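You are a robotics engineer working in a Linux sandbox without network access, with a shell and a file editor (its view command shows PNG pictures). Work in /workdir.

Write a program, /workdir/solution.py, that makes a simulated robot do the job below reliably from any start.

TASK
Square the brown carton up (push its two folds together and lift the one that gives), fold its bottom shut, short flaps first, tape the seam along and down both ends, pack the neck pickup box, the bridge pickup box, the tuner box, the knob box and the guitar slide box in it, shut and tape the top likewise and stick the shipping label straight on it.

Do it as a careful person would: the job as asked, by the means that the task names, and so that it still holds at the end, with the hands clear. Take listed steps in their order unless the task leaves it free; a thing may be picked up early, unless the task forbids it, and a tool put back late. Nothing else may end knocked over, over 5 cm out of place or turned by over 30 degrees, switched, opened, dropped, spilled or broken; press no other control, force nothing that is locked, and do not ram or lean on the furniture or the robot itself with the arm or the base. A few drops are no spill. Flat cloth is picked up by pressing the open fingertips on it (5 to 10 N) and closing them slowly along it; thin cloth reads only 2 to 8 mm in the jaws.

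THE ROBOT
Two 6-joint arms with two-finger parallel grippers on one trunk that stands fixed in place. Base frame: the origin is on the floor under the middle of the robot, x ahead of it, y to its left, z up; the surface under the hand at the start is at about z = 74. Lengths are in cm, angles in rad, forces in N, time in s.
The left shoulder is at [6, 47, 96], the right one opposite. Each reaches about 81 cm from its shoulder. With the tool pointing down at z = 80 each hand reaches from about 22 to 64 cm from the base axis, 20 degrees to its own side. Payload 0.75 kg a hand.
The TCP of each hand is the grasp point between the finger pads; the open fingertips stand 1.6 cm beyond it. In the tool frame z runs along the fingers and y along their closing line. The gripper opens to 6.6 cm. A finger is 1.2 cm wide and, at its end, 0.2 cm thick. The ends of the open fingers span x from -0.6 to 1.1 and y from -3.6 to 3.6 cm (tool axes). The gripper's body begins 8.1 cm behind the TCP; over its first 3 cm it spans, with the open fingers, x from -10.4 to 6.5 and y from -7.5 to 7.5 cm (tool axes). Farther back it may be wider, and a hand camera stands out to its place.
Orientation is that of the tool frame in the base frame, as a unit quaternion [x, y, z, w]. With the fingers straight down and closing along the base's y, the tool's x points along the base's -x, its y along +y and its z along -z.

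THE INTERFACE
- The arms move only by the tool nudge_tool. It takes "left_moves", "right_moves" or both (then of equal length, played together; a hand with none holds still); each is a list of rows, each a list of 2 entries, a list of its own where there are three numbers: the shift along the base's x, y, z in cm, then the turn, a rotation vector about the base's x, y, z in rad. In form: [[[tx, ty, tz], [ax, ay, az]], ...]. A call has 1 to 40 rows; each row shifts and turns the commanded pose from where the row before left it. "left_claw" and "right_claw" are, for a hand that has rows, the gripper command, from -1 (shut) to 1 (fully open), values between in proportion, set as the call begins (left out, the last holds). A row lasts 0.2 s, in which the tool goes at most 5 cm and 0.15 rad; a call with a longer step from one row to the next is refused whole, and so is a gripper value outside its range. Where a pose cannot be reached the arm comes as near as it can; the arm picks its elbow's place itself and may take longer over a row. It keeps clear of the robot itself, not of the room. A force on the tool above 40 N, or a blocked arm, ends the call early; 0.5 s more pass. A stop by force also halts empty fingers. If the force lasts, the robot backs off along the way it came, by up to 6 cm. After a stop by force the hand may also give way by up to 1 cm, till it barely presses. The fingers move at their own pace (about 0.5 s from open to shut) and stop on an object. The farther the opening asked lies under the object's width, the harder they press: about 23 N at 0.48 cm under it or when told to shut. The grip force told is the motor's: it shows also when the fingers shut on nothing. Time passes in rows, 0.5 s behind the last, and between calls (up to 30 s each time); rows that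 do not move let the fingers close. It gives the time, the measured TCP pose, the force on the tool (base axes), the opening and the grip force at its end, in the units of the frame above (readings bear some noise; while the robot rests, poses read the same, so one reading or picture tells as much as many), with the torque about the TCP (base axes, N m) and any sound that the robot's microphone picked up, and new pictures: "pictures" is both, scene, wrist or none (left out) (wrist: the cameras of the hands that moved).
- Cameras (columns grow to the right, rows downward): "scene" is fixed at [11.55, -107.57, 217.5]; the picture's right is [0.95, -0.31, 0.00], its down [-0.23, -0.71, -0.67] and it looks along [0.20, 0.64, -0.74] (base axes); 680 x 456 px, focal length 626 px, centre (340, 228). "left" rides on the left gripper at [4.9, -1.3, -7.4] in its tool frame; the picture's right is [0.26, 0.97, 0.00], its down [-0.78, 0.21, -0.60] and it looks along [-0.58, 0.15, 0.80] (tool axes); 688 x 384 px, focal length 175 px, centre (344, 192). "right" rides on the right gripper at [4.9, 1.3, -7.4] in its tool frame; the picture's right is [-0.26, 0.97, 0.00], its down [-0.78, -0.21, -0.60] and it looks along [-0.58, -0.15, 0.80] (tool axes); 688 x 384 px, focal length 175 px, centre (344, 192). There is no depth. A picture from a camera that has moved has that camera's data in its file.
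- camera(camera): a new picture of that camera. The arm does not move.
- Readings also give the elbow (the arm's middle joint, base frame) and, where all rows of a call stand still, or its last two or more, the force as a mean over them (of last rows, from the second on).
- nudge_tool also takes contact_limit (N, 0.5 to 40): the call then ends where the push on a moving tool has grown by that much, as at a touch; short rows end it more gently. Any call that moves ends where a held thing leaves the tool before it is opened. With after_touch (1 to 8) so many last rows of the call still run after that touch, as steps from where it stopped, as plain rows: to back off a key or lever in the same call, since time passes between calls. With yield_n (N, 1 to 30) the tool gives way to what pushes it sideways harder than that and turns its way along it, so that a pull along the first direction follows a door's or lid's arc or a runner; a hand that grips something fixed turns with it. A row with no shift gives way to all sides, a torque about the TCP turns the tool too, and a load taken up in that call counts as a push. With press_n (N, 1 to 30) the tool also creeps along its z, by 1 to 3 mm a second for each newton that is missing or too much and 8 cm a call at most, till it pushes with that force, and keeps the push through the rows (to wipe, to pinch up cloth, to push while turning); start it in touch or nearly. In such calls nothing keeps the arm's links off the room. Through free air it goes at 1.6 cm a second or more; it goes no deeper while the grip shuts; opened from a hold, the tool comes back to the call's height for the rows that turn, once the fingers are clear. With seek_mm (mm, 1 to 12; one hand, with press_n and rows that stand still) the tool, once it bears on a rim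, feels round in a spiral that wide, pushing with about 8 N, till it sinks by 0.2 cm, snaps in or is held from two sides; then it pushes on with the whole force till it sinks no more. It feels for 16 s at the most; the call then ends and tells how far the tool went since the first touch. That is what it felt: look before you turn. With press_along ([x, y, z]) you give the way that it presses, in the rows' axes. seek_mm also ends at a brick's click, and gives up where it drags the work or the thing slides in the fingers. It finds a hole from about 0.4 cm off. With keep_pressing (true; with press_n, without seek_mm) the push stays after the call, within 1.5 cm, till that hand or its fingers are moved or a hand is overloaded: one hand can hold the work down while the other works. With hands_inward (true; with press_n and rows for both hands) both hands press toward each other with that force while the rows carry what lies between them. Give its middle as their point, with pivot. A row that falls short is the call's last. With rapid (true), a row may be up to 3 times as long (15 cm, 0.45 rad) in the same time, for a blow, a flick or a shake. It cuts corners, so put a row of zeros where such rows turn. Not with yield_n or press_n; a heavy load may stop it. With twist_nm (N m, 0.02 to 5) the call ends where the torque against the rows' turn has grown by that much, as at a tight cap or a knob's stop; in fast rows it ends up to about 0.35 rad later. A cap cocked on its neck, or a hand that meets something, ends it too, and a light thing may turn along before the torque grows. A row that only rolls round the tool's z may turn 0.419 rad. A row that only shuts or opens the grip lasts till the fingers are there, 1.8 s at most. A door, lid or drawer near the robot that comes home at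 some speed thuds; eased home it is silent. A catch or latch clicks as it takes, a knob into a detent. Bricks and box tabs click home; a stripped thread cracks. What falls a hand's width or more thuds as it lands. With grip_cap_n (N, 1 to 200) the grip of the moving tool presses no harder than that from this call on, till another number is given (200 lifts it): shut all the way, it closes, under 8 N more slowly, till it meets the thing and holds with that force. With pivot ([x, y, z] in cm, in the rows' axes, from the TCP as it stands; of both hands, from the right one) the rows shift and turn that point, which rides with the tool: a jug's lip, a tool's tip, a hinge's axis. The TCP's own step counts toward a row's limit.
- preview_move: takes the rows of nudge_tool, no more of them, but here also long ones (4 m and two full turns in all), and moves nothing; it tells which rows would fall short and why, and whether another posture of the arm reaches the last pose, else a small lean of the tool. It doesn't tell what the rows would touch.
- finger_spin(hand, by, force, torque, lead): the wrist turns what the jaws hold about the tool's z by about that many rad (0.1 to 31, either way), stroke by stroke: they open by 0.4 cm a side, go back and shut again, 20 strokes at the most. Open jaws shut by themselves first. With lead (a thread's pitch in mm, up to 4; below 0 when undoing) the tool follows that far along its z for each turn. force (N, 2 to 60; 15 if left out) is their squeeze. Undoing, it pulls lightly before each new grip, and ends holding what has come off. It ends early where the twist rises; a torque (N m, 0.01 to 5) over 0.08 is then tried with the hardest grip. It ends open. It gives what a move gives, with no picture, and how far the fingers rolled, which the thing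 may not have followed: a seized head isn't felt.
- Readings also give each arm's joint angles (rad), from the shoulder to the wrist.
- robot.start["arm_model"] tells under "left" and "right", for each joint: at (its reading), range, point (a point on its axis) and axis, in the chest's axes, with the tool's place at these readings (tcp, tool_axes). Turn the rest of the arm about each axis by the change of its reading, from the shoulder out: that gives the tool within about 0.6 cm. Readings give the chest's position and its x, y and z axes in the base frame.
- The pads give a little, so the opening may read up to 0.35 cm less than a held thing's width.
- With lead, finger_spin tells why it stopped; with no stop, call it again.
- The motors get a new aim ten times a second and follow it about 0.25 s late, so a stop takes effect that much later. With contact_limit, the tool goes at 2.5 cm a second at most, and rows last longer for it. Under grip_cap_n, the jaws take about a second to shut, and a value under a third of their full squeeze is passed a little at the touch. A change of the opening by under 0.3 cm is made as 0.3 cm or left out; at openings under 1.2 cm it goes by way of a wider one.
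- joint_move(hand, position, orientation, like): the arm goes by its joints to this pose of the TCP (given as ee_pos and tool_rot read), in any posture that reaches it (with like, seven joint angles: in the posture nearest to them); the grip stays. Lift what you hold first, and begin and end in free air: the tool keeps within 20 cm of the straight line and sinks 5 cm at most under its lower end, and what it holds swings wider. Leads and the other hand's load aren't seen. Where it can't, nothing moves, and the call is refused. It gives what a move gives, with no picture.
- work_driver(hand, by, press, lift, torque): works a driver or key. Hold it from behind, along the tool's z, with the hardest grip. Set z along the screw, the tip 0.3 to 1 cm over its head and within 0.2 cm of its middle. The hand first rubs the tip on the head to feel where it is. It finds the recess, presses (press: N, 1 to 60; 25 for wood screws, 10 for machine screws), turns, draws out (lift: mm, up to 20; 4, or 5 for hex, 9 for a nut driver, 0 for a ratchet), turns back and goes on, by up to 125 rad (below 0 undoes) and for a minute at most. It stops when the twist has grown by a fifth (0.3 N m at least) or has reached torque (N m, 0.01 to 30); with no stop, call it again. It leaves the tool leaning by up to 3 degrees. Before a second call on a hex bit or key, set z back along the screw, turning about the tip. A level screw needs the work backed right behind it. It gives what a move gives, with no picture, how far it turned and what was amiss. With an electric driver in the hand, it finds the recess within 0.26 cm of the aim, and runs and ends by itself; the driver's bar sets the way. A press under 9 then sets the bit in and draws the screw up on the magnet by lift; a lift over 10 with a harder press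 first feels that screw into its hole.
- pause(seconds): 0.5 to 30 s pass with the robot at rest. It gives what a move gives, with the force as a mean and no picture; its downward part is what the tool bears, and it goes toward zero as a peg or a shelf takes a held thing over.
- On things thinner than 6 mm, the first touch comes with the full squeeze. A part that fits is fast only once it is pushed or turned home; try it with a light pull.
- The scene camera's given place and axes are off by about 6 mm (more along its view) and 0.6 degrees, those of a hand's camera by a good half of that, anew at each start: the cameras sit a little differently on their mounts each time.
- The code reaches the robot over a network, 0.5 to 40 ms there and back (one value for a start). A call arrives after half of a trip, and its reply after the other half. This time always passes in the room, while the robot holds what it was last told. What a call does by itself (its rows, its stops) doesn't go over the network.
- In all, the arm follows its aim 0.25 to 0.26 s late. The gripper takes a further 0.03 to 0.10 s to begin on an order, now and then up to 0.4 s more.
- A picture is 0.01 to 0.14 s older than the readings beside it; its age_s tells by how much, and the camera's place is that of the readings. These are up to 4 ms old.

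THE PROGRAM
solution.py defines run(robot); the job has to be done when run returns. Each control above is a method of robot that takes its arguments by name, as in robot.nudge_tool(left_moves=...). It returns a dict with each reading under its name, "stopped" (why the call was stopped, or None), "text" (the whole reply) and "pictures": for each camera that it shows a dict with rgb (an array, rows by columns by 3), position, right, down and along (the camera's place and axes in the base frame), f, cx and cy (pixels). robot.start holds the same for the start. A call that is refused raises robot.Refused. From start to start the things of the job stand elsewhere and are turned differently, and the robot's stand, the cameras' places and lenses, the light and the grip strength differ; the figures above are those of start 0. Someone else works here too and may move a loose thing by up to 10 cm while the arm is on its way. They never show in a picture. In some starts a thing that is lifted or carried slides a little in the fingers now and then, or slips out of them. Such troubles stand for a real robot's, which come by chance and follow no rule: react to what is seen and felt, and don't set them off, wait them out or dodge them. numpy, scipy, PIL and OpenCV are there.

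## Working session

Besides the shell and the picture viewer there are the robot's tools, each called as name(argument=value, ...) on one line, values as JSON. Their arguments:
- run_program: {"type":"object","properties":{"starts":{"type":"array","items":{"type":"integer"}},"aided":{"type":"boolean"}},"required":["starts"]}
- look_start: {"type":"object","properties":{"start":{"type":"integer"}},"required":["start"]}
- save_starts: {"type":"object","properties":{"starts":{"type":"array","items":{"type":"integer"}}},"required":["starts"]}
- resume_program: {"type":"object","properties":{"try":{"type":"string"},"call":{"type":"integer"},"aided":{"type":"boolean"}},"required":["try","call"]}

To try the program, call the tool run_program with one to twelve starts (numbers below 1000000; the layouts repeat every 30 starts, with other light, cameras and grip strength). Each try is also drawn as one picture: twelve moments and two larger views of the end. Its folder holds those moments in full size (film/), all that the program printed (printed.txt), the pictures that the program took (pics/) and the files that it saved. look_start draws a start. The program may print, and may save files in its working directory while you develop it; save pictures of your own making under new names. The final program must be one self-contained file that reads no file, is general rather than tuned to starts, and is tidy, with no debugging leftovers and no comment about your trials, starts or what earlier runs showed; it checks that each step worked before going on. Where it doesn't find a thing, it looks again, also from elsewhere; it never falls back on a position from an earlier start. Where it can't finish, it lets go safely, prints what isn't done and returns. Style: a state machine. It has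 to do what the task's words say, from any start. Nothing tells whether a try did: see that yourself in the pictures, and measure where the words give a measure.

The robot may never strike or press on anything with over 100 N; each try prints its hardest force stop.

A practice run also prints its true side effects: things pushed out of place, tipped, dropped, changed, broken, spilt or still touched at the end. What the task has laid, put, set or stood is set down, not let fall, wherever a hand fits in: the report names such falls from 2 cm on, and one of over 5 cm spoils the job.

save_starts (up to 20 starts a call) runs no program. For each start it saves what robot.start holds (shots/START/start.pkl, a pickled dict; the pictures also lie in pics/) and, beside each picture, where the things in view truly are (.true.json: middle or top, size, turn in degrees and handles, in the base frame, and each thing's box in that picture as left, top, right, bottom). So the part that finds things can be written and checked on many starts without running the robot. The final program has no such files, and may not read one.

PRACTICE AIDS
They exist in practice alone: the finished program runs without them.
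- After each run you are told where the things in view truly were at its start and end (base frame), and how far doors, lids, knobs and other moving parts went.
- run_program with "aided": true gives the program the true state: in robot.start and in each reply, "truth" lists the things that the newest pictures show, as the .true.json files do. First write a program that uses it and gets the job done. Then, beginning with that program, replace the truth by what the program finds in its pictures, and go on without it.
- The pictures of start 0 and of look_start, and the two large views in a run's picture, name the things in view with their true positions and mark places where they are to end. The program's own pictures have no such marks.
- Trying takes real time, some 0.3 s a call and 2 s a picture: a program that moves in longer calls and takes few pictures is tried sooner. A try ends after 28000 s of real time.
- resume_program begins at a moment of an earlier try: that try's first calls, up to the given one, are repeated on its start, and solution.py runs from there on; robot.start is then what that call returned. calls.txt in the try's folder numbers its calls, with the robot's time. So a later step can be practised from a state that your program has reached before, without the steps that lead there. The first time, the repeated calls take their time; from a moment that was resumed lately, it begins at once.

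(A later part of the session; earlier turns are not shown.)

```bash
cd /workdir && cat new/shut.py new/tape.py
```

```text
# ---------------------------------------------------------------- folding the flaps

def on_short(hand, angle, r=6., off=.5):
    """A point just outside the short flap on a hand's side when it is folded by `angle`."""
    s = SIDE[hand]
    return vec(0, s * 11.15, 4.7) + Rx(s * angle) @ vec(0, s * off, r)


def on_long(side, angle, y, r=6., off=.5):
    """A point just outside the near (-1) or far (1) long flap when it is folded by `angle`."""
    return vec(side * 8.15, y, 5.05) + Ry(-side * angle) @ vec(side * off, 0, r)


def from_end(hand, y, z, tilt=42):
    """A hand that points in from its end of the carton, with its fingertips over the seam."""
    return place((0, SIDE[hand] * y, z), tool(-90 * SIDE[hand], tilt))


def prod(hand, angle):
    """A hand on its short flap, which it follows without sliding."""
    point = on_short(hand, angle, np.interp(angle, (60, 110), (5.6, 4.7)), .2)
    return place(point, tool(-90 * SIDE[hand], np.interp(angle, (0, 70), (60, 42))))


def fork(y, z, lean=0., gap=4., x=-6.1):
    """The left hand astride the near long flap, its inner fingertip at (x, y, z) over the short flap."""
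    return place((x, y, z), Ry(lean) @ tool(-90, 42), (.25, gap / 2, 1.6))


class Folding(Squaring):
    def to_ends(self):
        self.rest(at={h: self.carton.frame @ from_end(h, 19, 16) for h in HANDS})

    def find_carton(self, **how):
        """Looks for the upright carton from where the free hands are; failing that from other places, and then from its ends."""
        for vantage in [None] + VANTAGES:
            if vantage:
                self.rest(at=vantage)
            with suppress(Failed):
                box = self.see_carton(**how)
                if not vantage:
                    return box
                break
        self.to_ends()
        return self.see_carton(**how)

    def fold_shorts(self, deepest):
        """Folds both short flaps in, and leaves the right hand holding its flap down."""
        box = self.find_carton()
        first = min(self.carton.upper[:2]) - 22
        self.travel(92, **{h: box @ (prod(h, first) + (0, SIDE[h] * 2.5, 4)) for h in HANDS}, left_claw=claw(4), right_claw=claw(4))
        self.move(**{h: box @ prod(h, first) for h in HANDS})
        box = self.see_carton()
        self.move(**{h: [box @ prod(h, a) for a in np.linspace(first, deepest, 10)] for h in HANDS}, step=.8, free=False)
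        self.move(left=[box @ from_end('left', 7.5, 9), box @ from_end('left', 14, 9.5)], step=1.5)
        self.move(left=box @ fork(14, 9, 0, 6.6), right=box @ from_end('right', 7.4, 4.1, 46), left_claw=1, right_claw=-1, free=False)

    def pinch_near(self, low):
        """Folds the left short flap down again and draws the near long flap in, so that it keeps both short ones down."""
        longs = self.carton.upper[2:]
        box = self.see_carton(flaps=(56, 95, *longs), loaded=['right'])
        forks = lambda *steps: [box @ fork(*step) for step in steps]
        self.reach(left=forks((14, 9, 0, 6.6)))
        self.move(left=forks((7.3, 8.5, 0, 6.6), (7.3, low, 0, 6.6)), step=.9, free=False)
        self.move(left=forks((7.3, low)), step=.7, free=False, left_claw=claw(4))
        self.move(left=forks((7.3, low, 15, 3), (7.3, low, 28, 3)), turn=.06, free=False, left_claw=claw(3))
        self.move(left=forks((7.6, 4.2, 38, 1.4, -6.3), (8.2, 4.9, 50, 1.4, -6.3)), turn=.05, step=.6, free=False, left_claw=claw(1.4))
        self.grip(left=0)
        self.press('left', 12, keep=True, rows=5)
        self.move(right=[box @ from_end('right', 7, 8), box @ from_end('right', 12, 16)], step=1.5)
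        self.see_carton('scene', 'right', flaps=(90, 86, 50, longs[1]))

    def on_far(self, angle, off=.5, r=7., out=0):
        """The right hand on the far long flap: at its middle, or with `out` at its end."""
        return self.carton.frame @ place(on_long(1, angle, -min(1.5, angle / 20) - 5.8 * out, r, off), tool(75 + 15 * out, 46 + 3 * out))

    def fold_far(self, pinching):
        """Folds the far long flap and holds it down; the left hand makes room and leaves, if it is `pinching` the near one."""
        self.move(right=[self.on_far(0, 4.5) + shift for shift in ((-3, -9, 5), (0, -5, 3), (0, -2, -1))], right_claw=-1)
        self.move(right=[self.on_far(a) for a in (0, 15, 30, 45, 57)], step=.6, free=False)
        if pinching:
            leaning = self.left.pose
            self.move(left=place(leaning(TIP) + UP * .5, rot(self.carton.frame.R[:, 1] * np.radians(-30)) @ leaning.R), turn=.06, free=False)
            self.see_carton(flaps=(88, 87, 20, 52), loaded=HANDS)
        self.move(right=[self.on_far(a, r=5.5, out=1) for a in (58, 76, 92)], step=.7, free=False)
        self.press('right', 11, keep=True, rows=6)
        box = self.carton.frame
        if pinching:
            self.grip(left=1.4, wait=5)
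            out = self.left.goal + box.R @ vec(.8, 0, 2.2)
            self.move(left=out, step=.8)
            self.move(left=[back_off(out, 2), back_off(out, 2) + box.R[:, 1] * 6], step=.8, left_claw=claw(4))
        if self.see_carton(flaps=(90, 90, self.carton.upper[2], 90), loaded=['right']).gap(box)[0] > 3:
            raise Failed('the carton has slid under the hands')

    def fold_near(self):
        """Folds the near long flap too, and lets both go."""
        near = lambda angle, off=.5, r=6.8: self.carton.frame @ place(on_long(-1, angle, 3, r, off), tool(-90, 44))
        self.move(left=[near(0, 2.5) + self.carton.frame.R[:, 1] * 12, near(0, 2.5)], left_claw=-1)
        self.move(left=[near(a) for a in (10, 25, 45)] + [near(a, r=6.5) for a in (60, 78, 96)], step=.6, free=False)
        self.press('left', 6, rows=5)
        self.move(left=[near(70), near(40), near(40) + vec(0, 12, 3)],
                  right=[self.on_far(70, out=1), self.on_far(40, out=1), self.on_far(40, out=1) + vec(0, -7, 3)])
        self.see_carton(flaps=(88, 88, 49, 49), survey=True)

    def see_flaps(self):
        """Looks at the upper flaps from both ends."""
        self.find_carton(survey=True)
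        self.to_ends()
        self.see_carton(survey=True)

    def splay_shorts(self):
        """Bends the upper short flaps outward, so that they stay out of the way."""
        short = lambda h, a, up=0: self.carton.frame @ place(on_short(h, a, 6, -.6) + (-1.5, 0, up), tool(0, 5))
        for h in HANDS:
            self.swing(h, short(h, 0, 6) + self.carton.frame.R[:, 1] * SIDE[h] * 3, 1, **{h + '_claw': -1})
        self.see_carton()
        self.reach(**{h: [short(h, 14, 5), short(h, 14)] for h in HANDS})
        self.move(**{h: [short(h, a) for a in (0, -20, -40, -60, -85)] for h in HANDS}, step=.8, free=False)
        self.move(**{h: [short(h, -50, 1), short(h, -20, 5)] for h in HANDS}, step=1.5)
        self.see_carton(flaps=(-35, -35, *self.carton.upper[2:]))

    def splay_longs(self, by):
        """Bends the upper long flaps outward by so many degrees; they spring about half way back."""
        box, first = self.carton.frame, max(0, *self.carton.upper[2:]) + 12
        ways = {'left': (-1, tool(-90, 42)), 'right': (1, tool(75, 46))}
        long = lambda h, a, up=0: box @ place(on_long(ways[h][0], a, -.8 * (h == 'right') * (a < -10), 6.3, -.6) + UP * up, ways[h][1])
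        self.reach(**{h: [long(h, first, 6), long(h, first)] for h in HANDS}, left_claw=-1, right_claw=-1)
        self.move(**{h: [long(h, a) for a in np.linspace(first, -by * (1.04 - .04 * SIDE[h]), 7)] for h in HANDS}, step=.8, free=False)
        self.move(**{h: [long(h, -.6 * by, 1), long(h, -.4 * by, 7)] for h in HANDS}, step=1.5)
        self.see_carton(flaps=(*self.carton.upper[:2], -.45 * by, -.45 * by), survey=True)

    def gather(self):
        """Brings the splayed long flaps back nearly upright."""
        box = self.find_carton()

        def under(x, y, z):
            far = place((x + np.interp(x, (9, 15), (.8, 0)), y, z), tool(np.interp(x, (9, 15), (78, 66)), 44))
            return {'left': box @ place((-x, max(y, -7), z), tool(-90, 30)), 'right': box @ far}
        both = lambda *steps: {h: [under(*step)[h] for step in steps] for h in HANDS}
        self.travel(92, **under(17, -12, 12.5), left_claw=-1, right_claw=-1)
        self.move(**both((17, -12, 8.3)))
        self.move(**both((15, -8.5, 8.3), (11.5, -7, 10), (8.2, -6, 11)), step=.8, free=False)
        self.move(**both((13, -6.5, 11), (13, -6.5, 15)), step=1.5)
        self.to_ends()
        self.carton.upper[2:] = -15


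# ---------------------------------------------------------------- carrying the carton

def clasp(hand, out, z, lean=16):
    """A hand whose pads' ends bear on an end wall, in the carton's frame."""
    return place((0, SIDE[hand] * (LONG / 2 + out), z), tool(-90 * SIDE[hand], 90 - lean))


class Carrying(Folding):
    def squeeze(self, hand):
        """How far a hand aims into its end wall: less where the carton is stiff, and least for the stretched left arm."""
        return 1.8 if self.carton.on_skirt else 1.05 - .45 * SIDE[hand]

    def close_in(self, hold, left_width):
        """Clasps the carton; `hold(hand, out)` is the pose of a hand that far off its end wall, in the carton's frame."""
        for h in HANDS:
            self.swing(h, self.carton.frame @ hold(h, 2.5) + UP * 7, -SIDE[h], **{h + '_claw': claw(left_width if h == 'left' else 6.6)})
        self.move(**{h: self.carton.frame @ hold(h, 2.5) for h in HANDS})
        box = self.see_carton()
        self.reach(**{h: box @ hold(h, 1.5) for h in HANDS})
        self.move(**{h: box @ hold(h, -self.squeeze(h)) for h in HANDS}, step=.5, free=False)
        return box

    def open_out(self):
        box = self.carton.frame
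        self.move(**{h: self.arm[h].goal + box.R[:, 1] * SIDE[h] * 3.8 + UP * .5 for h in HANDS}, step=.6)
        box = self.see_carton()
        self.move(**{h: box @ clasp(h, 4, 15) for h in HANDS})

    def shift(self, to):
        """Carries the carton to another place."""
        lift, rest, z = (2.5, 0, 2) if self.carton.on_skirt else (1.2, .8, 3.3)
        both = lambda *frames: {h: [f @ clasp(h, -self.squeeze(h), z) for f in frames] for h in HANDS}
        start = self.close_in(lambda hand, out: clasp(hand, out, z), 6.6)
        end = to + UP * (start.p[2] - TABLE)
        self.move(**both(start + UP * lift), step=.6, free=False)
        self.move(**both(*[start.toward(end, t) + UP * lift for t in np.linspace(0, 1, 6)]), step=1, turn=.06, free=False)
        self.move(**both(end + UP * rest), step=.5, free=False)
        self.carton.frame = end
        self.open_out()

    def see_lag(self, frame):
        """By how many degrees the carton lags behind the hands, which would have it stand on its bottom in this frame."""
        faces = carton_faces(90, (0, 0, 0, 0), (90, 90, 90, 90))
        shape = lambda f: posed(faces, Pose(f[:3], Rz(f[3]) @ Ry(f[4])))
        fit = self.best_fit(shape, [np.r_[frame.p, frame.yaw, lag] for lag in (5, 25, 45)], (1.5, 1, 1, 3, 9), self.look(loaded=HANDS), .22)
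        return fit.figures[4] if fit else 25

    def flip(self, to):
        """Turns the carton over about its length and sets it down on its taped bottom."""
        def hold(hand, out, angle=0):
            turn = Ry(180 - angle)
            if hand == 'left':
                return clasp(hand, out, 0, np.interp(angle, (0, 180), (9, 14))) + turn @ vec(0, 0, 3)
            return Pose(R=Ry(192 - angle)) @ clasp(hand, out, 0, np.interp(angle, (0, 95, 180), (-16, -6, 16))) + turn @ vec(0, 0, 1.3)
        both = lambda *steps: {h: [frame @ hold(h, -self.squeeze(h), angle) for frame, angle in steps] for h in HANDS}
        start, end = self.close_in(lambda hand, out: hold(hand, out) + UP * .4, 0), to + UP * (ON_BOTTOM - .6)
        a, b = (frame + UP * (TABLE + 18 - frame.p[2]) for frame in (start, end))
        self.move(**both((a, 0)), step=.8, free=False)
        self.move(**both(*[(a.toward(b, t), 0) for t in np.linspace(0, 1, 6)]), step=1.2, turn=.06, free=False)
        self.move(**both(*[(b, angle) for angle in np.linspace(0, 180, 13)]), turn=.07, free=False)
        turned = 180 + np.clip(self.see_lag(b), 0, 30)
        self.move(**both((b, turned)), turn=.07, free=False)
        down = both((end, turned))
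        self.move(**both((end + UP * 2.5, turned)), step=1, free=False)
        self.carton = Carton(to + UP * ON_BOTTOM, (0, 0, 0, 0), (90, 90, 90, 90))
        self.move(**down, step=.4, free=False)
        self.open_out()


# ---------------------------------------------------------------- taping

STATION = level_pose(40.5, -17.5, 38)
ROLLER = vec(14, -5, 0)


def upright_gun(y, z, lean):
    """The gun with its roller over the seam, its handle leaning `lean` degrees towards +y."""
    return place((0, y, z), Rx(-lean) @ np.array([[0, 0, -1], [0, -1, 0], [-1, 0, 0.]]), ROLLER)


class Taping(Carrying):
    taped = False

    def hold_shut(self):
        """Holds both long flaps down with the open left hand."""
        span = lambda z: self.carton.frame @ place((0, 5, z), tool(-90, 38))
        self.swing('left', span(14) + self.carton.frame.R[:, 1] * 10, 1, left_claw=1)
        self.move(left=span(12))
        self.see_carton('scene', 'left')
        self.reach(left=span(11))
        self.move(left=span(5.3), step=.7, free=False)
        self.press('left', 14, keep=True, rows=6)
        self.see_carton('scene', 'left', flaps=(90, 90, 90, 90), loaded=['left'])

    def sight_roller(self):
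        """Finds how the gun lies in the hand and the carton under it."""
        carton, held, pivot = self.carton, self.right.pose @ self.grasp.inv(), self.grasp.p
        gun = lambda f: held @ amended(Pose(), f[:6], pivot)
        shape = lambda f: np.vstack([posed(self.gun.faces, gun(f)), carton.shape(f[6:])])
        spread = np.r_[.5, .3, .4, 2, 4, 2, carton.spread(.6, (0, 0, 2, 2))]
        fit = self.best_fit(shape, [np.r_[np.zeros(6), carton.figures()]], spread, self.look(loaded=HANDS))
        if not fit:
            raise Failed('the tape gun is not to be seen in the hand')
        self.learn(fit)
        carton.adopt(fit.figures[6:])
        self.grasp = gun(fit.figures).inv() @ self.right.pose

    def run_tape(self):
        """Rolls the tape up one end, along the seam and down the other end."""
        at = lambda *where: self.carton.frame @ upright_gun(*where) @ self.grasp
        height = lambda: self.carton.frame.local((self.right.pose @ self.grasp.inv())(ROLLER))[2]
        go = lambda *steps, **how: self.move(right=[at(*step) for step in steps], holding=True, **how)
        roll = lambda where, force=5, along=-UP, **how: self.rub('right', at(*where), force, along, holding=True, **{'step': .3, **how})

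        def on_wall(side, start, end, lean):
            along = -side * self.carton.frame.R[:, 1]
            for force in 6, 8, 10:
                self.reach(right=at(side * 13.5, start, lean), step=.6, tries=3 * (side < 0), holding=True)
                self.press('right', force, along, rows=16)
                roll((side * 12.6, end, lean), force - .5, along)
                if re.search(r'heard:.*\brip', self.reply['text']):
                    return
                go((side * 14.3, end, lean), (side * 14.3, start, lean), step=.7)
            raise Failed('no tape comes off the roll')
        self.move(right=self.right.goal + UP * 15, holding=True)
        self.swing('right', at(-18, 9, -45), 1, holding=True)
        self.load = 'right', self.stow_gun
        self.sight_roller()
        self.reach(right=at(-15.5, .3, -52), holding=True)
        self.sight_roller()
        on_wall(-1, .3, 4, -52)
        go((-13, 6.8, -48), (-11.8, 7.6, -35), (-9.5, 7.4, -12), step=.5, turn=.05)
        self.sight_roller()
        go((-9.3, 7, -10), step=.5)
        self.press('right', 5, rows=8)
        roll((-2.5, 6.4, -2))
        self.make_way()
        roll((8.5, 6.4, 13))
        top = height()
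        for y in np.arange(10, 14.1, .6):
            roll((y, height(), 15), step=.2, wait=2)
            if height() < top - .4:
                break
        go((13.2, 6.6, 24), (13.9, 6.2, 42), (14, 5.4, 67), step=.5, turn=.05)
        on_wall(1, 5, .7, 67)
        self.taped = True
        go((14.8, 1.2, 56), step=.6)

    def make_way(self):
        """Moves the left hand off the seam, to hold the carton by the far flap."""
        box, span = self.carton.frame, self.left.goal
        hold = lambda: self.carton.frame @ place((4.9, 7.5, 5.3), tool(-140, 54))
        self.move(left=[span + UP * 2, span + box.R @ vec(3, 4, 3), hold() + box.R @ vec(1, 1, 2.5)], left_claw=-1)
        self.sight_roller()
        self.reach(left=hold() + UP * 1.2)
        self.press('left', 14, keep=True)

    def stow_gun(self):
        """Lifts the gun, which cuts the tape, takes it back over the carton and lays it down."""
        aloft = lambda y: self.carton.frame @ upright_gun(y, 10.6, np.interp(y, (-18, 5, 16), (-45, 0, 34))) @ self.grasp
        y = np.clip(1.2 * self.carton.frame.local((self.right.pose @ self.grasp.inv())(ROLLER))[1], -18, 16)
        self.move(right=aloft(y), step=1, holding=True)
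        self.move(right=[aloft(min(y, 5)), aloft(-18)], holding=True)
        self.move(left=[self.left.goal + UP * 4, self.left.goal + vec(-4, 14, 6)])
        self.swing('right', PARK @ self.grasp + UP * 22, 1, holding=True)
        self.load = 'right', lambda: self.lay_gun(PARK)
        self.lay_gun(PARK)

    def tape_seam(self):
        self.hold_shut()
        self.rest('right')
        self.take_gun([Pose((-4.7, -1.78, -.5), tool(0, 38, 180))], PARK)
        self.run_tape()
        self.stow_gun()

    def tape_cover(self):
        """The shares of the seam and of the upper part of either end wall on which tape shows."""
        self.travel(100, **{h: self.carton.frame @ from_end(h, 20, 6, 15) for h in HANDS}, left_claw=1, right_claw=1)
        box = self.see_carton(flaps=(90, 90, 90, 90))
        self.move(**{h: box @ from_end(h, 20, 16, 15) for h in HANDS})
        stretches = [(np.linspace((0, -10.3, 5.3), (0, 10.3, 5.3), 20), UP)]
        stretches += [(np.linspace((0, s * 11.3, 4.4), (0, s * 11.3, 2.2), 6), vec(0, s, 0)) for s in (1, -1)]
        shares = []
        for line, normal in stretches:
            seen, taped = np.zeros((2, len(line)), bool)
            for view in self.views:
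                if unit(box.local(view.frame().p) - line.mean(0)) @ normal > .25:
                    warmth = view.shades(box(line + np.outer((-.6, .6, -5.5, 5.5), (1, 0, 0))[:, None])) @ (1, 0, -1)
                    card = warmth[2:][np.isfinite(warmth[2:])]
                    lead = warmth[:2].min(0) - (np.median(card) if len(card) else np.nan)
                    seen, taped = seen | np.isfinite(lead), taped | (lead > .12)
            shares.append(taped.sum() / max(seen.sum(), 1))
        return shares
```

```bash
cd /workdir && cat new/see.py; awk 'length>130{print FILENAME":"FNR": "length}' new/{core,see,things,eyes,handle,square,shut,tape,pack,job}.py
```

```text
# ---------------------------------------------------------------- seeing

CAMERAS = HANDS + ('scene',)
NONE, CARD, ORANGE, YELLOW, RED, BLUE, GREEN, BLACK, WHITE = range(9)
# Per colour: the hue and its tolerance (degrees in the plane of log R/G and log B/G), and the least saturation.
TINTS = np.array([(0, 1, 9), (-58, 20, .19), (-62, 22, .3), (-80, 16, .3), (-6, 26, .28), (139, 35, .17),
                  (-148, 35, .19), (0, 1, 9), (0, 1, 9)], np.float32)


def likeness(shade, colour):
    """From -1 to 1: how much the log colours look like `colour`; 0 where the dark robot may hide it."""
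    r, b, light = shade[..., 0] - shade[..., 1], shade[..., 2] - shade[..., 1], shade.mean(-1)
    hue, width, least = np.moveaxis(TINTS[colour], -1, 0)
    saturation, off = np.hypot(r, b), np.abs(wrap(np.degrees(np.arctan2(b, r)) - hue))
    grey = np.clip((.26 - saturation) / .1, 0, 1) * np.clip((r + .16) / .07, 0, 1)
    dark = np.clip((-.62 - light) / .25, 0, 1) * grey
    like = np.clip(np.minimum((saturation / least - 1) * 3, (1 - off / width) * 4), -1, 1)
    like = np.where(like < 0, like * (1 - dark), like)
    like = np.where(colour == BLACK, 2 * np.clip((-.25 - light) / .35, 0, 1) * grey - 1, like)
    return np.where(colour == WHITE, 2 * np.clip((light + .5) / .3, 0, 1) * grey - 1, like)


class View:
    """A picture in log colours, with its camera's frame; `error` is how far that frame lies from the told one."""

    def __init__(self, picture, camera, arms):
        self.camera, self.arm, self.error = camera, arms.get(camera), np.zeros(6)
        self.told = Pose(picture['position'], np.array([picture[k] for k in ('right', 'down', 'along')]).T)
        self.f, self.centre = picture['f'], vec(picture['cx'], picture['cy']) - .5
        self.shade = np.log(cv2.GaussianBlur(picture['rgb'].astype(np.float32), (0, 0), .6) + 8)
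        self.open = np.ones(self.shade.shape[:2], np.float32)
        self.pivot, self.posture = vec(45, 0, TABLE), np.zeros(6)
        if self.arm:
            hand = self.arm.nominal(self.arm.q)
            self.pivot, self.posture = hand(TIP), self.arm.q
            for finger in self.arm.fingers():
                self.hide(hand(finger))

    def frame(self, error=None):
        return amended(self.told, self.error if error is None else error, self.pivot)

    def project(self, points, error=None):
        x = self.frame(error).local(points)
        return self.centre + self.f * x[..., :2] / np.maximum(x[..., 2:], .3)

    def hide(self, corners):
        """Leaves out of account what lies in line with a convex piece."""
        corners = corners[self.frame().local(corners)[:, 2] > 0]
        if len(corners) > 2:
            cv2.fillConvexPoly(self.open, cv2.convexHull(self.project(corners).clip(-5e3, 5e3).astype(np.int32)), 0)

    def rays(self, pixels):
        return np.concatenate([(pixels - self.centre) / self.f, np.ones_like(pixels[..., :1])], -1) @ self.frame().R.T

    def sample(self, image, pixels):
        return cv2.remap(image, (pixels if pixels.ndim == 3 else pixels[None]).astype(np.float32), None, cv2.INTER_LINEAR)

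    def at(self, points):
        """The log colours seen at those of the points that are in the picture."""
        pixels = self.project(points)
        return self.sample(self.shade, pixels)[0][self.sample(self.open, pixels)[0] > .99]

    def shades(self, points):
        """The log colours seen at a grid of points; NaN where they are hidden."""
        pixels = self.project(points)
        return np.where(self.sample(self.open, pixels)[..., None] > .99, self.sample(self.shade, pixels), np.nan)

    def table_tint(self):
        shades = self.at(grid((33, -40, TABLE), (66, 58, TABLE), (30, 60, 1)))
        light = shades.mean(1)
        white = np.median(shades[light >= np.percentile(light, 65)], 0)
        return white - white.mean()

    def balance(self, tint):
        """Makes the table's white zero."""
        self.shade -= tint + np.percentile(self.shade[::6, ::6].mean(2), 93)


# A shape is an array of flat faces. A face is four rows: its middle, two half axes, and (colour, roundness, 0).

def face(middle, a, b, colour, round_=0):
    return np.array([[middle, a, b, (colour, round_, 0)]], float)


def block(middle, size, colour):
    half = np.diag(size) / 2
    return np.vstack([face(middle + s * half[i], half[i - 1], half[i - 2], colour) for i in range(3) for s in (-1, 1)])


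def drum(x, y, radius, low, high, colour, sides=16):
    """An upright cylinder."""
    out = [vec(np.cos(a), np.sin(a), 0) * radius for a in np.arange(sides) * 2 * np.pi / sides]
    wall = [face(vec(x, y, (low + high) / 2) + (a + b) / 2, (a - b) / 2, UP * (high - low) / 2, colour)
            for a, b in zip(out, out[1:] + out[:1])]
    return np.vstack(wall + [face((x, y, z), (radius, 0, 0), (0, radius, 0), colour, 1) for z in (low, high)])


def posed(faces, pose):
    faces = faces.copy()
    faces[:, :3] = faces[:, :3] @ pose.R.T
    faces[:, 0] += pose.p
    return faces


def first_hits(faces, eye, rays, size=1.):
    """Per ray: the depth and the index of the first face that it meets (inf and -1 where there is none)."""
    duals = np.linalg.inv(np.stack([faces[:, 1], faces[:, 2], np.cross(faces[:, 1], faces[:, 2])], -1))
    start, way = np.einsum('fij,fj->if', duals, eye - faces[:, 0]), (duals @ rays.T).T.transpose(1, 0, 2)
    depth = -start[2] / np.where(np.abs(way[2]) < 1e-9, 1e-9, way[2])
    a, b = np.abs(start[0] + depth * way[0]), np.abs(start[1] + depth * way[1])
    depth = np.where((np.where(faces[:, 3, 1] > 0, np.hypot(a, b), np.maximum(a, b)) < size) & (depth > 0), depth, np.inf)
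    return depth.min(1), np.where(np.isfinite(depth.min(1)), depth.argmin(1), -1)


class Outline:
    """Points on those edges of a shape that show in a view, each with its normal and the colours beside it."""

    def __init__(self, faces, view):
        eye, spots = view.frame(), []
        spacing = np.clip(np.linalg.norm(faces[:, 0] - eye.p, axis=1).min() * 4 / view.f, .3, 1.2)
        for i, (_, a, b, (_, round_, _)) in enumerate(faces):
            n, m = (int(2 * np.linalg.norm(v) / spacing) + 1 for v in (a, b))
            if round_:
                t = np.arange(3 * n) * 2 * np.pi / (3 * n)
                spots.append(np.c_[t * 0 + i, np.cos(t), np.sin(t), -np.sin(t), np.cos(t)])
                continue
            for side in (-1, 1):
                s, t = (np.arange(n) + .5) * 2 / n - 1, (np.arange(m) + .5) * 2 / m - 1
                spots += [np.outer(s, (0, 1, 0, 0, 0)) + (i, 0, side, 1, 0), np.outer(t, (0, 0, 1, 0, 0)) + (i, side, 0, 0, 1)]
        self.spots = np.vstack(spots)
        points = self.points(faces)
        pixels, depth = view.project(points), eye.local(points)[:, 2]
        keep = np.flatnonzero((depth > 2.5) & (np.abs(pixels - view.centre) < view.centre + 25).all(1))
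        keep = keep[first_hits(faces, eye.p, view.rays(pixels[keep]), .99)[0] > depth[keep] - .35]
        self.spots, points, pixels, depth = self.spots[keep], points[keep], pixels[keep], depth[keep]
        owner = faces[self.spots[:, 0].astype(int)]
        run = view.project(points + .01 * (owner[:, 1] * self.spots[:, 3:4] + owner[:, 2] * self.spots[:, 4:5])) - pixels
        normals = run[:, ::-1] * (1, -1) / (np.linalg.norm(run, axis=1, keepdims=True) + 1e-9)
        beside = np.maximum(1.5, .22 * view.f / depth)[:, None] * normals
        (near, one), (far, other) = (first_hits(faces, eye.p, view.rays(pixels + s * beside)) for s in (-1, 1))
        facing = np.cross(faces[:, 1], faces[:, 2])
        facing /= np.linalg.norm(facing, axis=1, keepdims=True)
        colours = np.where(np.c_[one, other] < 0, NONE, faces[np.c_[one, other], 3, 0]).astype(int)
        step = np.abs(np.minimum(near, 1e4) - np.minimum(far, 1e4)) > 2
        shows = (one != other) & ((colours[:, 0] != colours[:, 1]) | step | (np.abs((facing[one] * facing[other]).sum(1)) < .87))
        keep = np.flatnonzero(shows)
        keep = keep[np.unique(np.c_[pixels // 4, np.abs(normals[:, 0]) > .7][keep], axis=0, return_index=True)[1]]
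        self.spots, self.pixels, self.normals, self.colours = self.spots[keep], pixels[keep], normals[keep], colours[keep]
        self.noise = np.hypot(.6, .1 * view.f / depth[keep])
        edges = np.c_[self.spots[:, 0], np.round(self.spots[:, 3:]), np.trunc(self.spots[:, 1:3])]
        _, edge, points_on = np.unique(edges, axis=0, return_inverse=True, return_counts=True)
        self.share = np.minimum(.5, 3 / points_on[edge.ravel()])

    def points(self, faces):
        owner = faces[self.spots[:, 0].astype(int)]
        return owner[:, 0] + owner[:, 1] * self.spots[:, 1:2] + owner[:, 2] * self.spots[:, 2:3]

    def evidence(self, view, reach):
        """Per point and per pixel of shift along its normal: how well the picture shows that edge, and if it can."""
        if not len(self.pixels):
            return np.zeros((2, 0, 2 * reach + 1), np.float32)
        line = self.pixels[:, None] + self.normals[:, None] * np.arange(-reach - 5, reach + 6)[:, None]
        aside = self.normals[:, None, ::-1] * (1.5, -1.5)
        shade = sum(view.sample(view.shade, line + s * aside) for s in (-1, 0, 1)) / 3
        slope = np.linalg.norm(shade[:, 6:-4] - shade[:, 4:-6], axis=2)
        edge = slope ** 2 / (slope ** 2 + .01) * (slope / (maximum_filter1d(slope, 7, 1) + 1e-6)) ** 2
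        sides = []
        for colour in self.colours.T:
            like = uniform_filter1d(likeness(shade, colour[:, None]), 3, 1) * (colour[:, None] != NONE)
            sides.append((like[:, 2:-8], like[:, 8:-2]))
        (a, b), (c, d) = sides
        contrast = (a - b + d - c) / 2 / (self.colours != NONE).sum(1, keepdims=True)
        score = np.where(self.colours[:, :1] == self.colours[:, 1:], .7 * edge * np.maximum(0, np.minimum(a, b)),
                         np.maximum(contrast, -.2) * (.4 + .6 * edge))
        clear = minimum_filter1d(view.sample(view.open, line), 7, 1)[:, 5:-5] > .99
        return np.array([np.where(clear, score, .15), clear], np.float32)


def support(faces, views, reach=1):
    """The summed evidence for a shape where it is, and the number of its edge points in sight."""
    found = [Outline(faces, view).evidence(view, reach) for view in views]
    return sum((e[0] * e[1]).max(1).sum() for e in found), sum(e[1, :, reach].sum() for e in found)


class Fit:
    """The most likely figures of `shape(figures)` near a guess, fitted along with the errors of the views.

    Edge points add to its merit where their evidence is above the `bar`.
    """

    def __init__(self, shape, guess, spread, views, errors, bar):
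        self.shape, self.views, self.n = shape, views, len(guess)
        mean, self.slack = errors.predict(views)
        self.free = np.flatnonzero(spread)
        self.prior, self.spread = np.r_[guess, mean], np.asarray(spread, float)[self.free]
        self.scale = block_diag(np.diag(self.spread), np.linalg.cholesky(self.slack))
        self.z, self.rng = np.zeros(len(self.scale)), np.random.default_rng(0)
        self.information, self.pull = np.zeros((len(self.z),) * 2), np.zeros(len(self.z))
        for width in 1, .35, .15, 0, 0:
            slopes = self.linearise()
            if len(slopes) < 5:
                break
            if width:
                self.search(slopes @ self.scale, width)
            else:
                self.refine(slopes)
        self.apply()
        evidence, self.count = support(shape(self.figures), views)
        self.quality = evidence / (self.count + 8)
        self.merit = .4 * (evidence - bar * self.count) - self.z @ self.z / 2

    def apply(self):
        x = self.prior.copy()
        x[np.r_[self.free, self.n:len(x)].astype(int)] += self.scale @ self.z
        self.figures = x[:self.n]
        for view, error in zip(self.views, x[self.n:].reshape(-1, 6)):
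            view.error = error

    def linearise(self):
        """Per edge point and unknown: the pixels by which the point moves along its normal."""
        self.apply()
        faces = self.shape(self.figures)
        others = [self.shape(self.figures + .01 * (np.arange(self.n) == k)) for k in self.free]
        self.outlines, by_figures, by_errors = [Outline(faces, view) for view in self.views], [], []
        for view, outline in zip(self.views, self.outlines):
            points = outline.points(faces)
            moved = [view.project(outline.points(other)) for other in others]
            moved += [view.project(points, view.error + .01 * e) for e in np.eye(6)]
            slopes = ((np.array(moved) - outline.pixels) * outline.normals).sum(2).T / .01
            by_figures.append(slopes[:, :-6])
            by_errors.append(slopes[:, -6:])
        return np.hstack([np.vstack(by_figures), block_diag(*by_errors)])

    def evidence(self, reach):
        return np.hstack([outline.evidence(view, reach) for view, outline in zip(self.views, self.outlines)])

    def search(self, slopes, width):
        """Draws ever closer samples round the best ones, in the directions that show most."""
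        strength, ways = np.linalg.eigh(slopes.T @ slopes)
        ways = ways[:, -max(1, min(14, (strength * width ** 2 > 40).sum())):]
        slopes, n = (slopes @ ways).astype(np.float32), ways.shape[1]
        at, mean, scatter = self.z @ ways, np.zeros(n), np.eye(n) * width ** 2
        reach = int(np.clip(2.5 * width * np.percentile(np.linalg.norm(slopes, axis=1), 80), 5, 70))
        table = np.pad(self.evidence(reach)[0], ((0, 0), (1, 1)))
        starts = np.arange(len(table)) * table.shape[1]
        for _ in range(5 + n // 2):
            blur = np.median(np.sqrt(((slopes @ scatter) * slopes).sum(1))) / 3
            soft = gaussian_filter1d(maximum_filter1d(table, 1 + 2 * int(blur / 2), 1), max(blur / 2, .5), 1).ravel()
            tries = self.rng.multivariate_normal(mean, scatter, 150 + 40 * n, method='cholesky')
            shifts = np.clip(tries.astype(np.float32) @ slopes.T + reach + 1.5, 0, 2 * reach + 2)
            merit = .4 * soft[starts + shifts.astype(int)].sum(1) - ((at + tries) ** 2).sum(1) / 2
            best = tries[np.argsort(-merit)[:len(tries) // 9]]
            scatter = .3 * scatter + .7 * (best - mean).T @ (best - mean) / len(best) + 1e-8 * np.eye(n)
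            mean = best.mean(0)
        self.z = self.z + ways @ mean

    def refine(self, slopes):
        """A step of least squares towards the nearest edges in the pictures."""
        score, clear = self.evidence(5)
        rows, k = np.arange(len(score)), (score * (1 - np.linspace(-1, 1, 11) ** 2 / 2))[:, 1:-1].argmax(1) + 1
        a, peak, b = (score[rows, k + i] for i in (-1, 0, 1))
        shift = k - 5 + np.clip((a - b) / 2 / np.minimum(a - 2 * peak + b, -1e-3), -.5, .5)
        noise = np.concatenate([outline.noise for outline in self.outlines])
        share = np.concatenate([outline.share for outline in self.outlines])
        trust, scaled, step = np.clip((peak - .3) / .4, 0, 1) * clear[rows, k] * share / noise ** 2, slopes @ self.scale, 0 * self.z
        for _ in range(3):
            weight = trust / (1 + ((shift - scaled @ step) / (1.5 * noise)) ** 2)
            step = np.linalg.solve(scaled.T * weight @ scaled + np.eye(len(step)), scaled.T * weight @ shift - self.z)
        self.information, self.pull = slopes.T * weight @ slopes, slopes.T * weight @ (shift + scaled @ self.z)
        self.z = self.z + step

    def lesson(self):
        """What the fit tells of the views' errors alone: the information and its pull from their prior."""
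        n = len(self.free)
        own = self.information[:n, :n] + np.diag(self.spread ** -2)
        carry = self.information[n:, :n] @ np.linalg.inv(own)
        return self.information[n:, n:] - carry @ self.information[:n, n:], self.pull[n:] - carry @ self.pull[:n]


class Errors:
    """What the sightings have shown of the errors of arms and cameras: a Gaussian process over the postures."""
    JOINTS, DRIFT = vec(.75, .3, .3, 1.8, 1.1, 1.9), vec(.4, .35, .3, .6, .6, .6)
    MOUNT = {'scene': vec(.45, .45, .8, .45, .45, .45), 'left': vec(.2, .2, .3, .3, .3, .3), 'right': vec(.2, .2, .3, .3, .3, .3)}
    NOISE = vec(.08, .08, .08, .15, .15, .15)

    def __init__(self, arms):
        self.arms, self.weights, self.known = arms, np.zeros(0), np.zeros((0, 0))
        self.sites = np.zeros(0, int), np.zeros((0, 6)), np.zeros((0, 36))

    def site(self, view):
        """The view's camera and posture, and how its error follows from the fixed errors of joints and mount."""
        k, R, lever = CAMERAS.index(view.camera), view.told.R, view.pivot - view.told.p
        basis = np.zeros((6, 3, 12))
        basis[:, k, 6:] = np.block([[R, np.cross(np.radians(R.T), lever).T], [0 * R, R]]) * self.MOUNT[view.camera]
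        if view.arm:
            basis[:, k, :6] = view.arm.jacobian(view.posture) * self.JOINTS
        return np.array([k]), view.posture[None], basis.reshape(6, 36)

    def kernel(self, a, b):
        alike = (a[0][:, None] == b[0]) * (b[0] < 2) * kinship(a[1], b[1])
        return a[2] @ b[2].T + np.kron(alike, np.diag(self.DRIFT ** 2))

    def predict(self, views):
        """The mean and the covariance of the views' errors."""
        sites = [np.concatenate(part) for part in zip(*[view.site for view in views])]
        link = self.kernel(self.sites, sites)
        noise = np.concatenate([self.NOISE * view.unrest for view in views])
        return link.T @ self.weights, self.kernel(sites, sites) - link.T @ self.known @ link + np.diag(noise ** 2)

    def learn(self, views, information, pull):
        sites = [np.concatenate(part) for part in zip(*[view.site for view in views])]
        n, damping = len(pull), np.linalg.inv(np.eye(len(pull)) + information @ self.predict(views)[1])
        gain = np.vstack([-self.known @ self.kernel(self.sites, sites), np.eye(n)])
        self.weights = np.pad(self.weights, (0, n)) + gain @ damping @ pull
        self.known = np.pad(self.known, (0, n)) + gain @ (damping @ information) @ gain.T
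        self.sites = cameras, postures, basis = [np.concatenate(part) for part in zip(self.sites, sites)]
        for k, arm in enumerate(self.arms.values()):
            arm.offsets = np.radians(self.JOINTS * (basis.T @ self.weights)[12 * k:12 * k + 6])
            arm.postures, arm.drifts = postures[cameras == k], self.weights.reshape(-1, 6)[cameras == k] * self.DRIFT ** 2


def likely_places(views, colour, patches, height, area, yaws, count=3):
    """The best few (x, y, yaw) for a level pattern, found by laying it over a map of the area in each view.

    The pattern is made of rectangles (x, y, length, width, weight), the later ones over the earlier.
    """
    cell, patches = .5, np.array(patches, float)
    cells = np.stack(np.meshgrid(*[np.arange(lo - 8, hi + 8, cell) for lo, hi in zip(*area)], [height], indexing='ij'), -1)[:, :, 0]
    n = int(np.hypot(*(np.abs(patches[:, :2]) + patches[:, 2:4] / 2).max(0)) / cell) + 1
    offsets, stencils = np.stack(np.mgrid[-n:n + 1, -n:n + 1], -1) * cell, []
    for yaw in yaws:
        within = (np.abs((offsets @ Rz(yaw)[:2, :2])[:, :, None] - patches[:, :2]) < patches[:, 2:4] / 2).all(3)
        owner = (within * np.arange(1, len(patches) + 1)).max(2)
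        stencils.append(sum(weight * (owner == i + 1) / (owner == i + 1).sum() for i, weight in enumerate(patches[:, 4])))
    scores, sight = 0, .3
    for view in views:
        pixels = view.project(cells)
        seen = view.sample(view.open, pixels) * (view.frame().local(cells)[..., 2] > 1)
        like = (seen * (likeness(view.sample(view.shade, pixels), colour) + 1) / 2).astype(np.float32)
        like = cv2.morphologyEx(like, cv2.MORPH_CLOSE, np.ones((3, 3))) if colour == BLACK else np.maximum(0, 2 * like - 1)
        like += (1 - seen) * cv2.blur(like, (n, n)) / (cv2.blur(seen, (n, n)) + .05)
        scores += np.array([cv2.dilate(cv2.filter2D(like, -1, stencil), np.ones((3, 3))) for stencil in stencils])
        sight += cv2.blur(seen, (n, n))
    best, turns, places = cv2.blur(scores.max(0) / sight, (3, 3)), scores.argmax(0), []
    best *= ((cells[..., :2] > area[0]) & (cells[..., :2] < area[1])).all(2)
    while len(places) < count and best.max() > .15:
        at = np.unravel_index(best.argmax(), best.shape)
        places.append(np.r_[cells[at][:2], yaws[turns[at]]])
        best[np.linalg.norm(cells - cells[at], axis=2) < 4] = -1
    return places


def ringed(length, width, x=0., y=0.):
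    """The pattern of a rectangle that stands out from what is round it."""
    return [(x, y, length + 5, width + 5, -1), (x, y, length + 1, width + 1, 0), (x, y, length, width, 1)]


def carton_faces(angle, upper, lower):
    """The carton in its level frame: walls at `angle`, and both ends' flaps (left, right, near, far) so far folded."""
    s, c = np.sin(np.radians(angle)), np.cos(np.radians(angle))
    short, long = vec(s, -c, 0), vec(0, 1, 0)
    walls = [(long * 11.15 + (.15 * c, 0, 0), short, vec(c, s, 0)), (-long * 11.15 - (.15 * c, 0, 0), short, -vec(c, s, 0)),
             (-short * 8.15 - (.15 * c, 0, 0), long, vec(-1, 0, 0)), (short * 8.15 + (.15 * c, 0, 0), long, vec(1, 0, 0))]
    faces = []
    for i, (middle, along, out) in enumerate(walls):
        wall, flap, hinge = (8.27, 7.8, 4.75) if i < 2 else (11.27, 11.1, 5.1)
        faces.append((middle + out * .12, along * wall, UP * hinge, (CARD, 0, 0)))
        for end, fold in ((UP, np.radians(upper[i])), (-UP, np.radians(lower[i]))):
            run, rise = end * np.cos(fold) - out * np.sin(fold), out * np.cos(fold) + end * np.sin(fold)
            faces.append((middle + end * (hinge - .05) + rise * .12 + run * 4, along * flap, run * 4, (CARD, 0, 0)))
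    return np.array(faces, float)
new/core.py:397: 141
new/core.py:400: 141
new/see.py:267: 132
new/see.py:330: 132
new/things.py:61: 137
new/things.py:91: 139
new/handle.py:17: 138
new/handle.py:88: 135
new/handle.py:116: 133
new/square.py:131: 137
new/shut.py:53: 132
new/shut.py:58: 134
new/shut.py:69: 135
new/shut.py:77: 137
new/shut.py:85: 141
new/shut.py:129: 135
new/shut.py:131: 135
new/shut.py:166: 137
new/shut.py:195: 140
new/shut.py:204: 135
new/tape.py:46: 136
new/pack.py:49: 133
```

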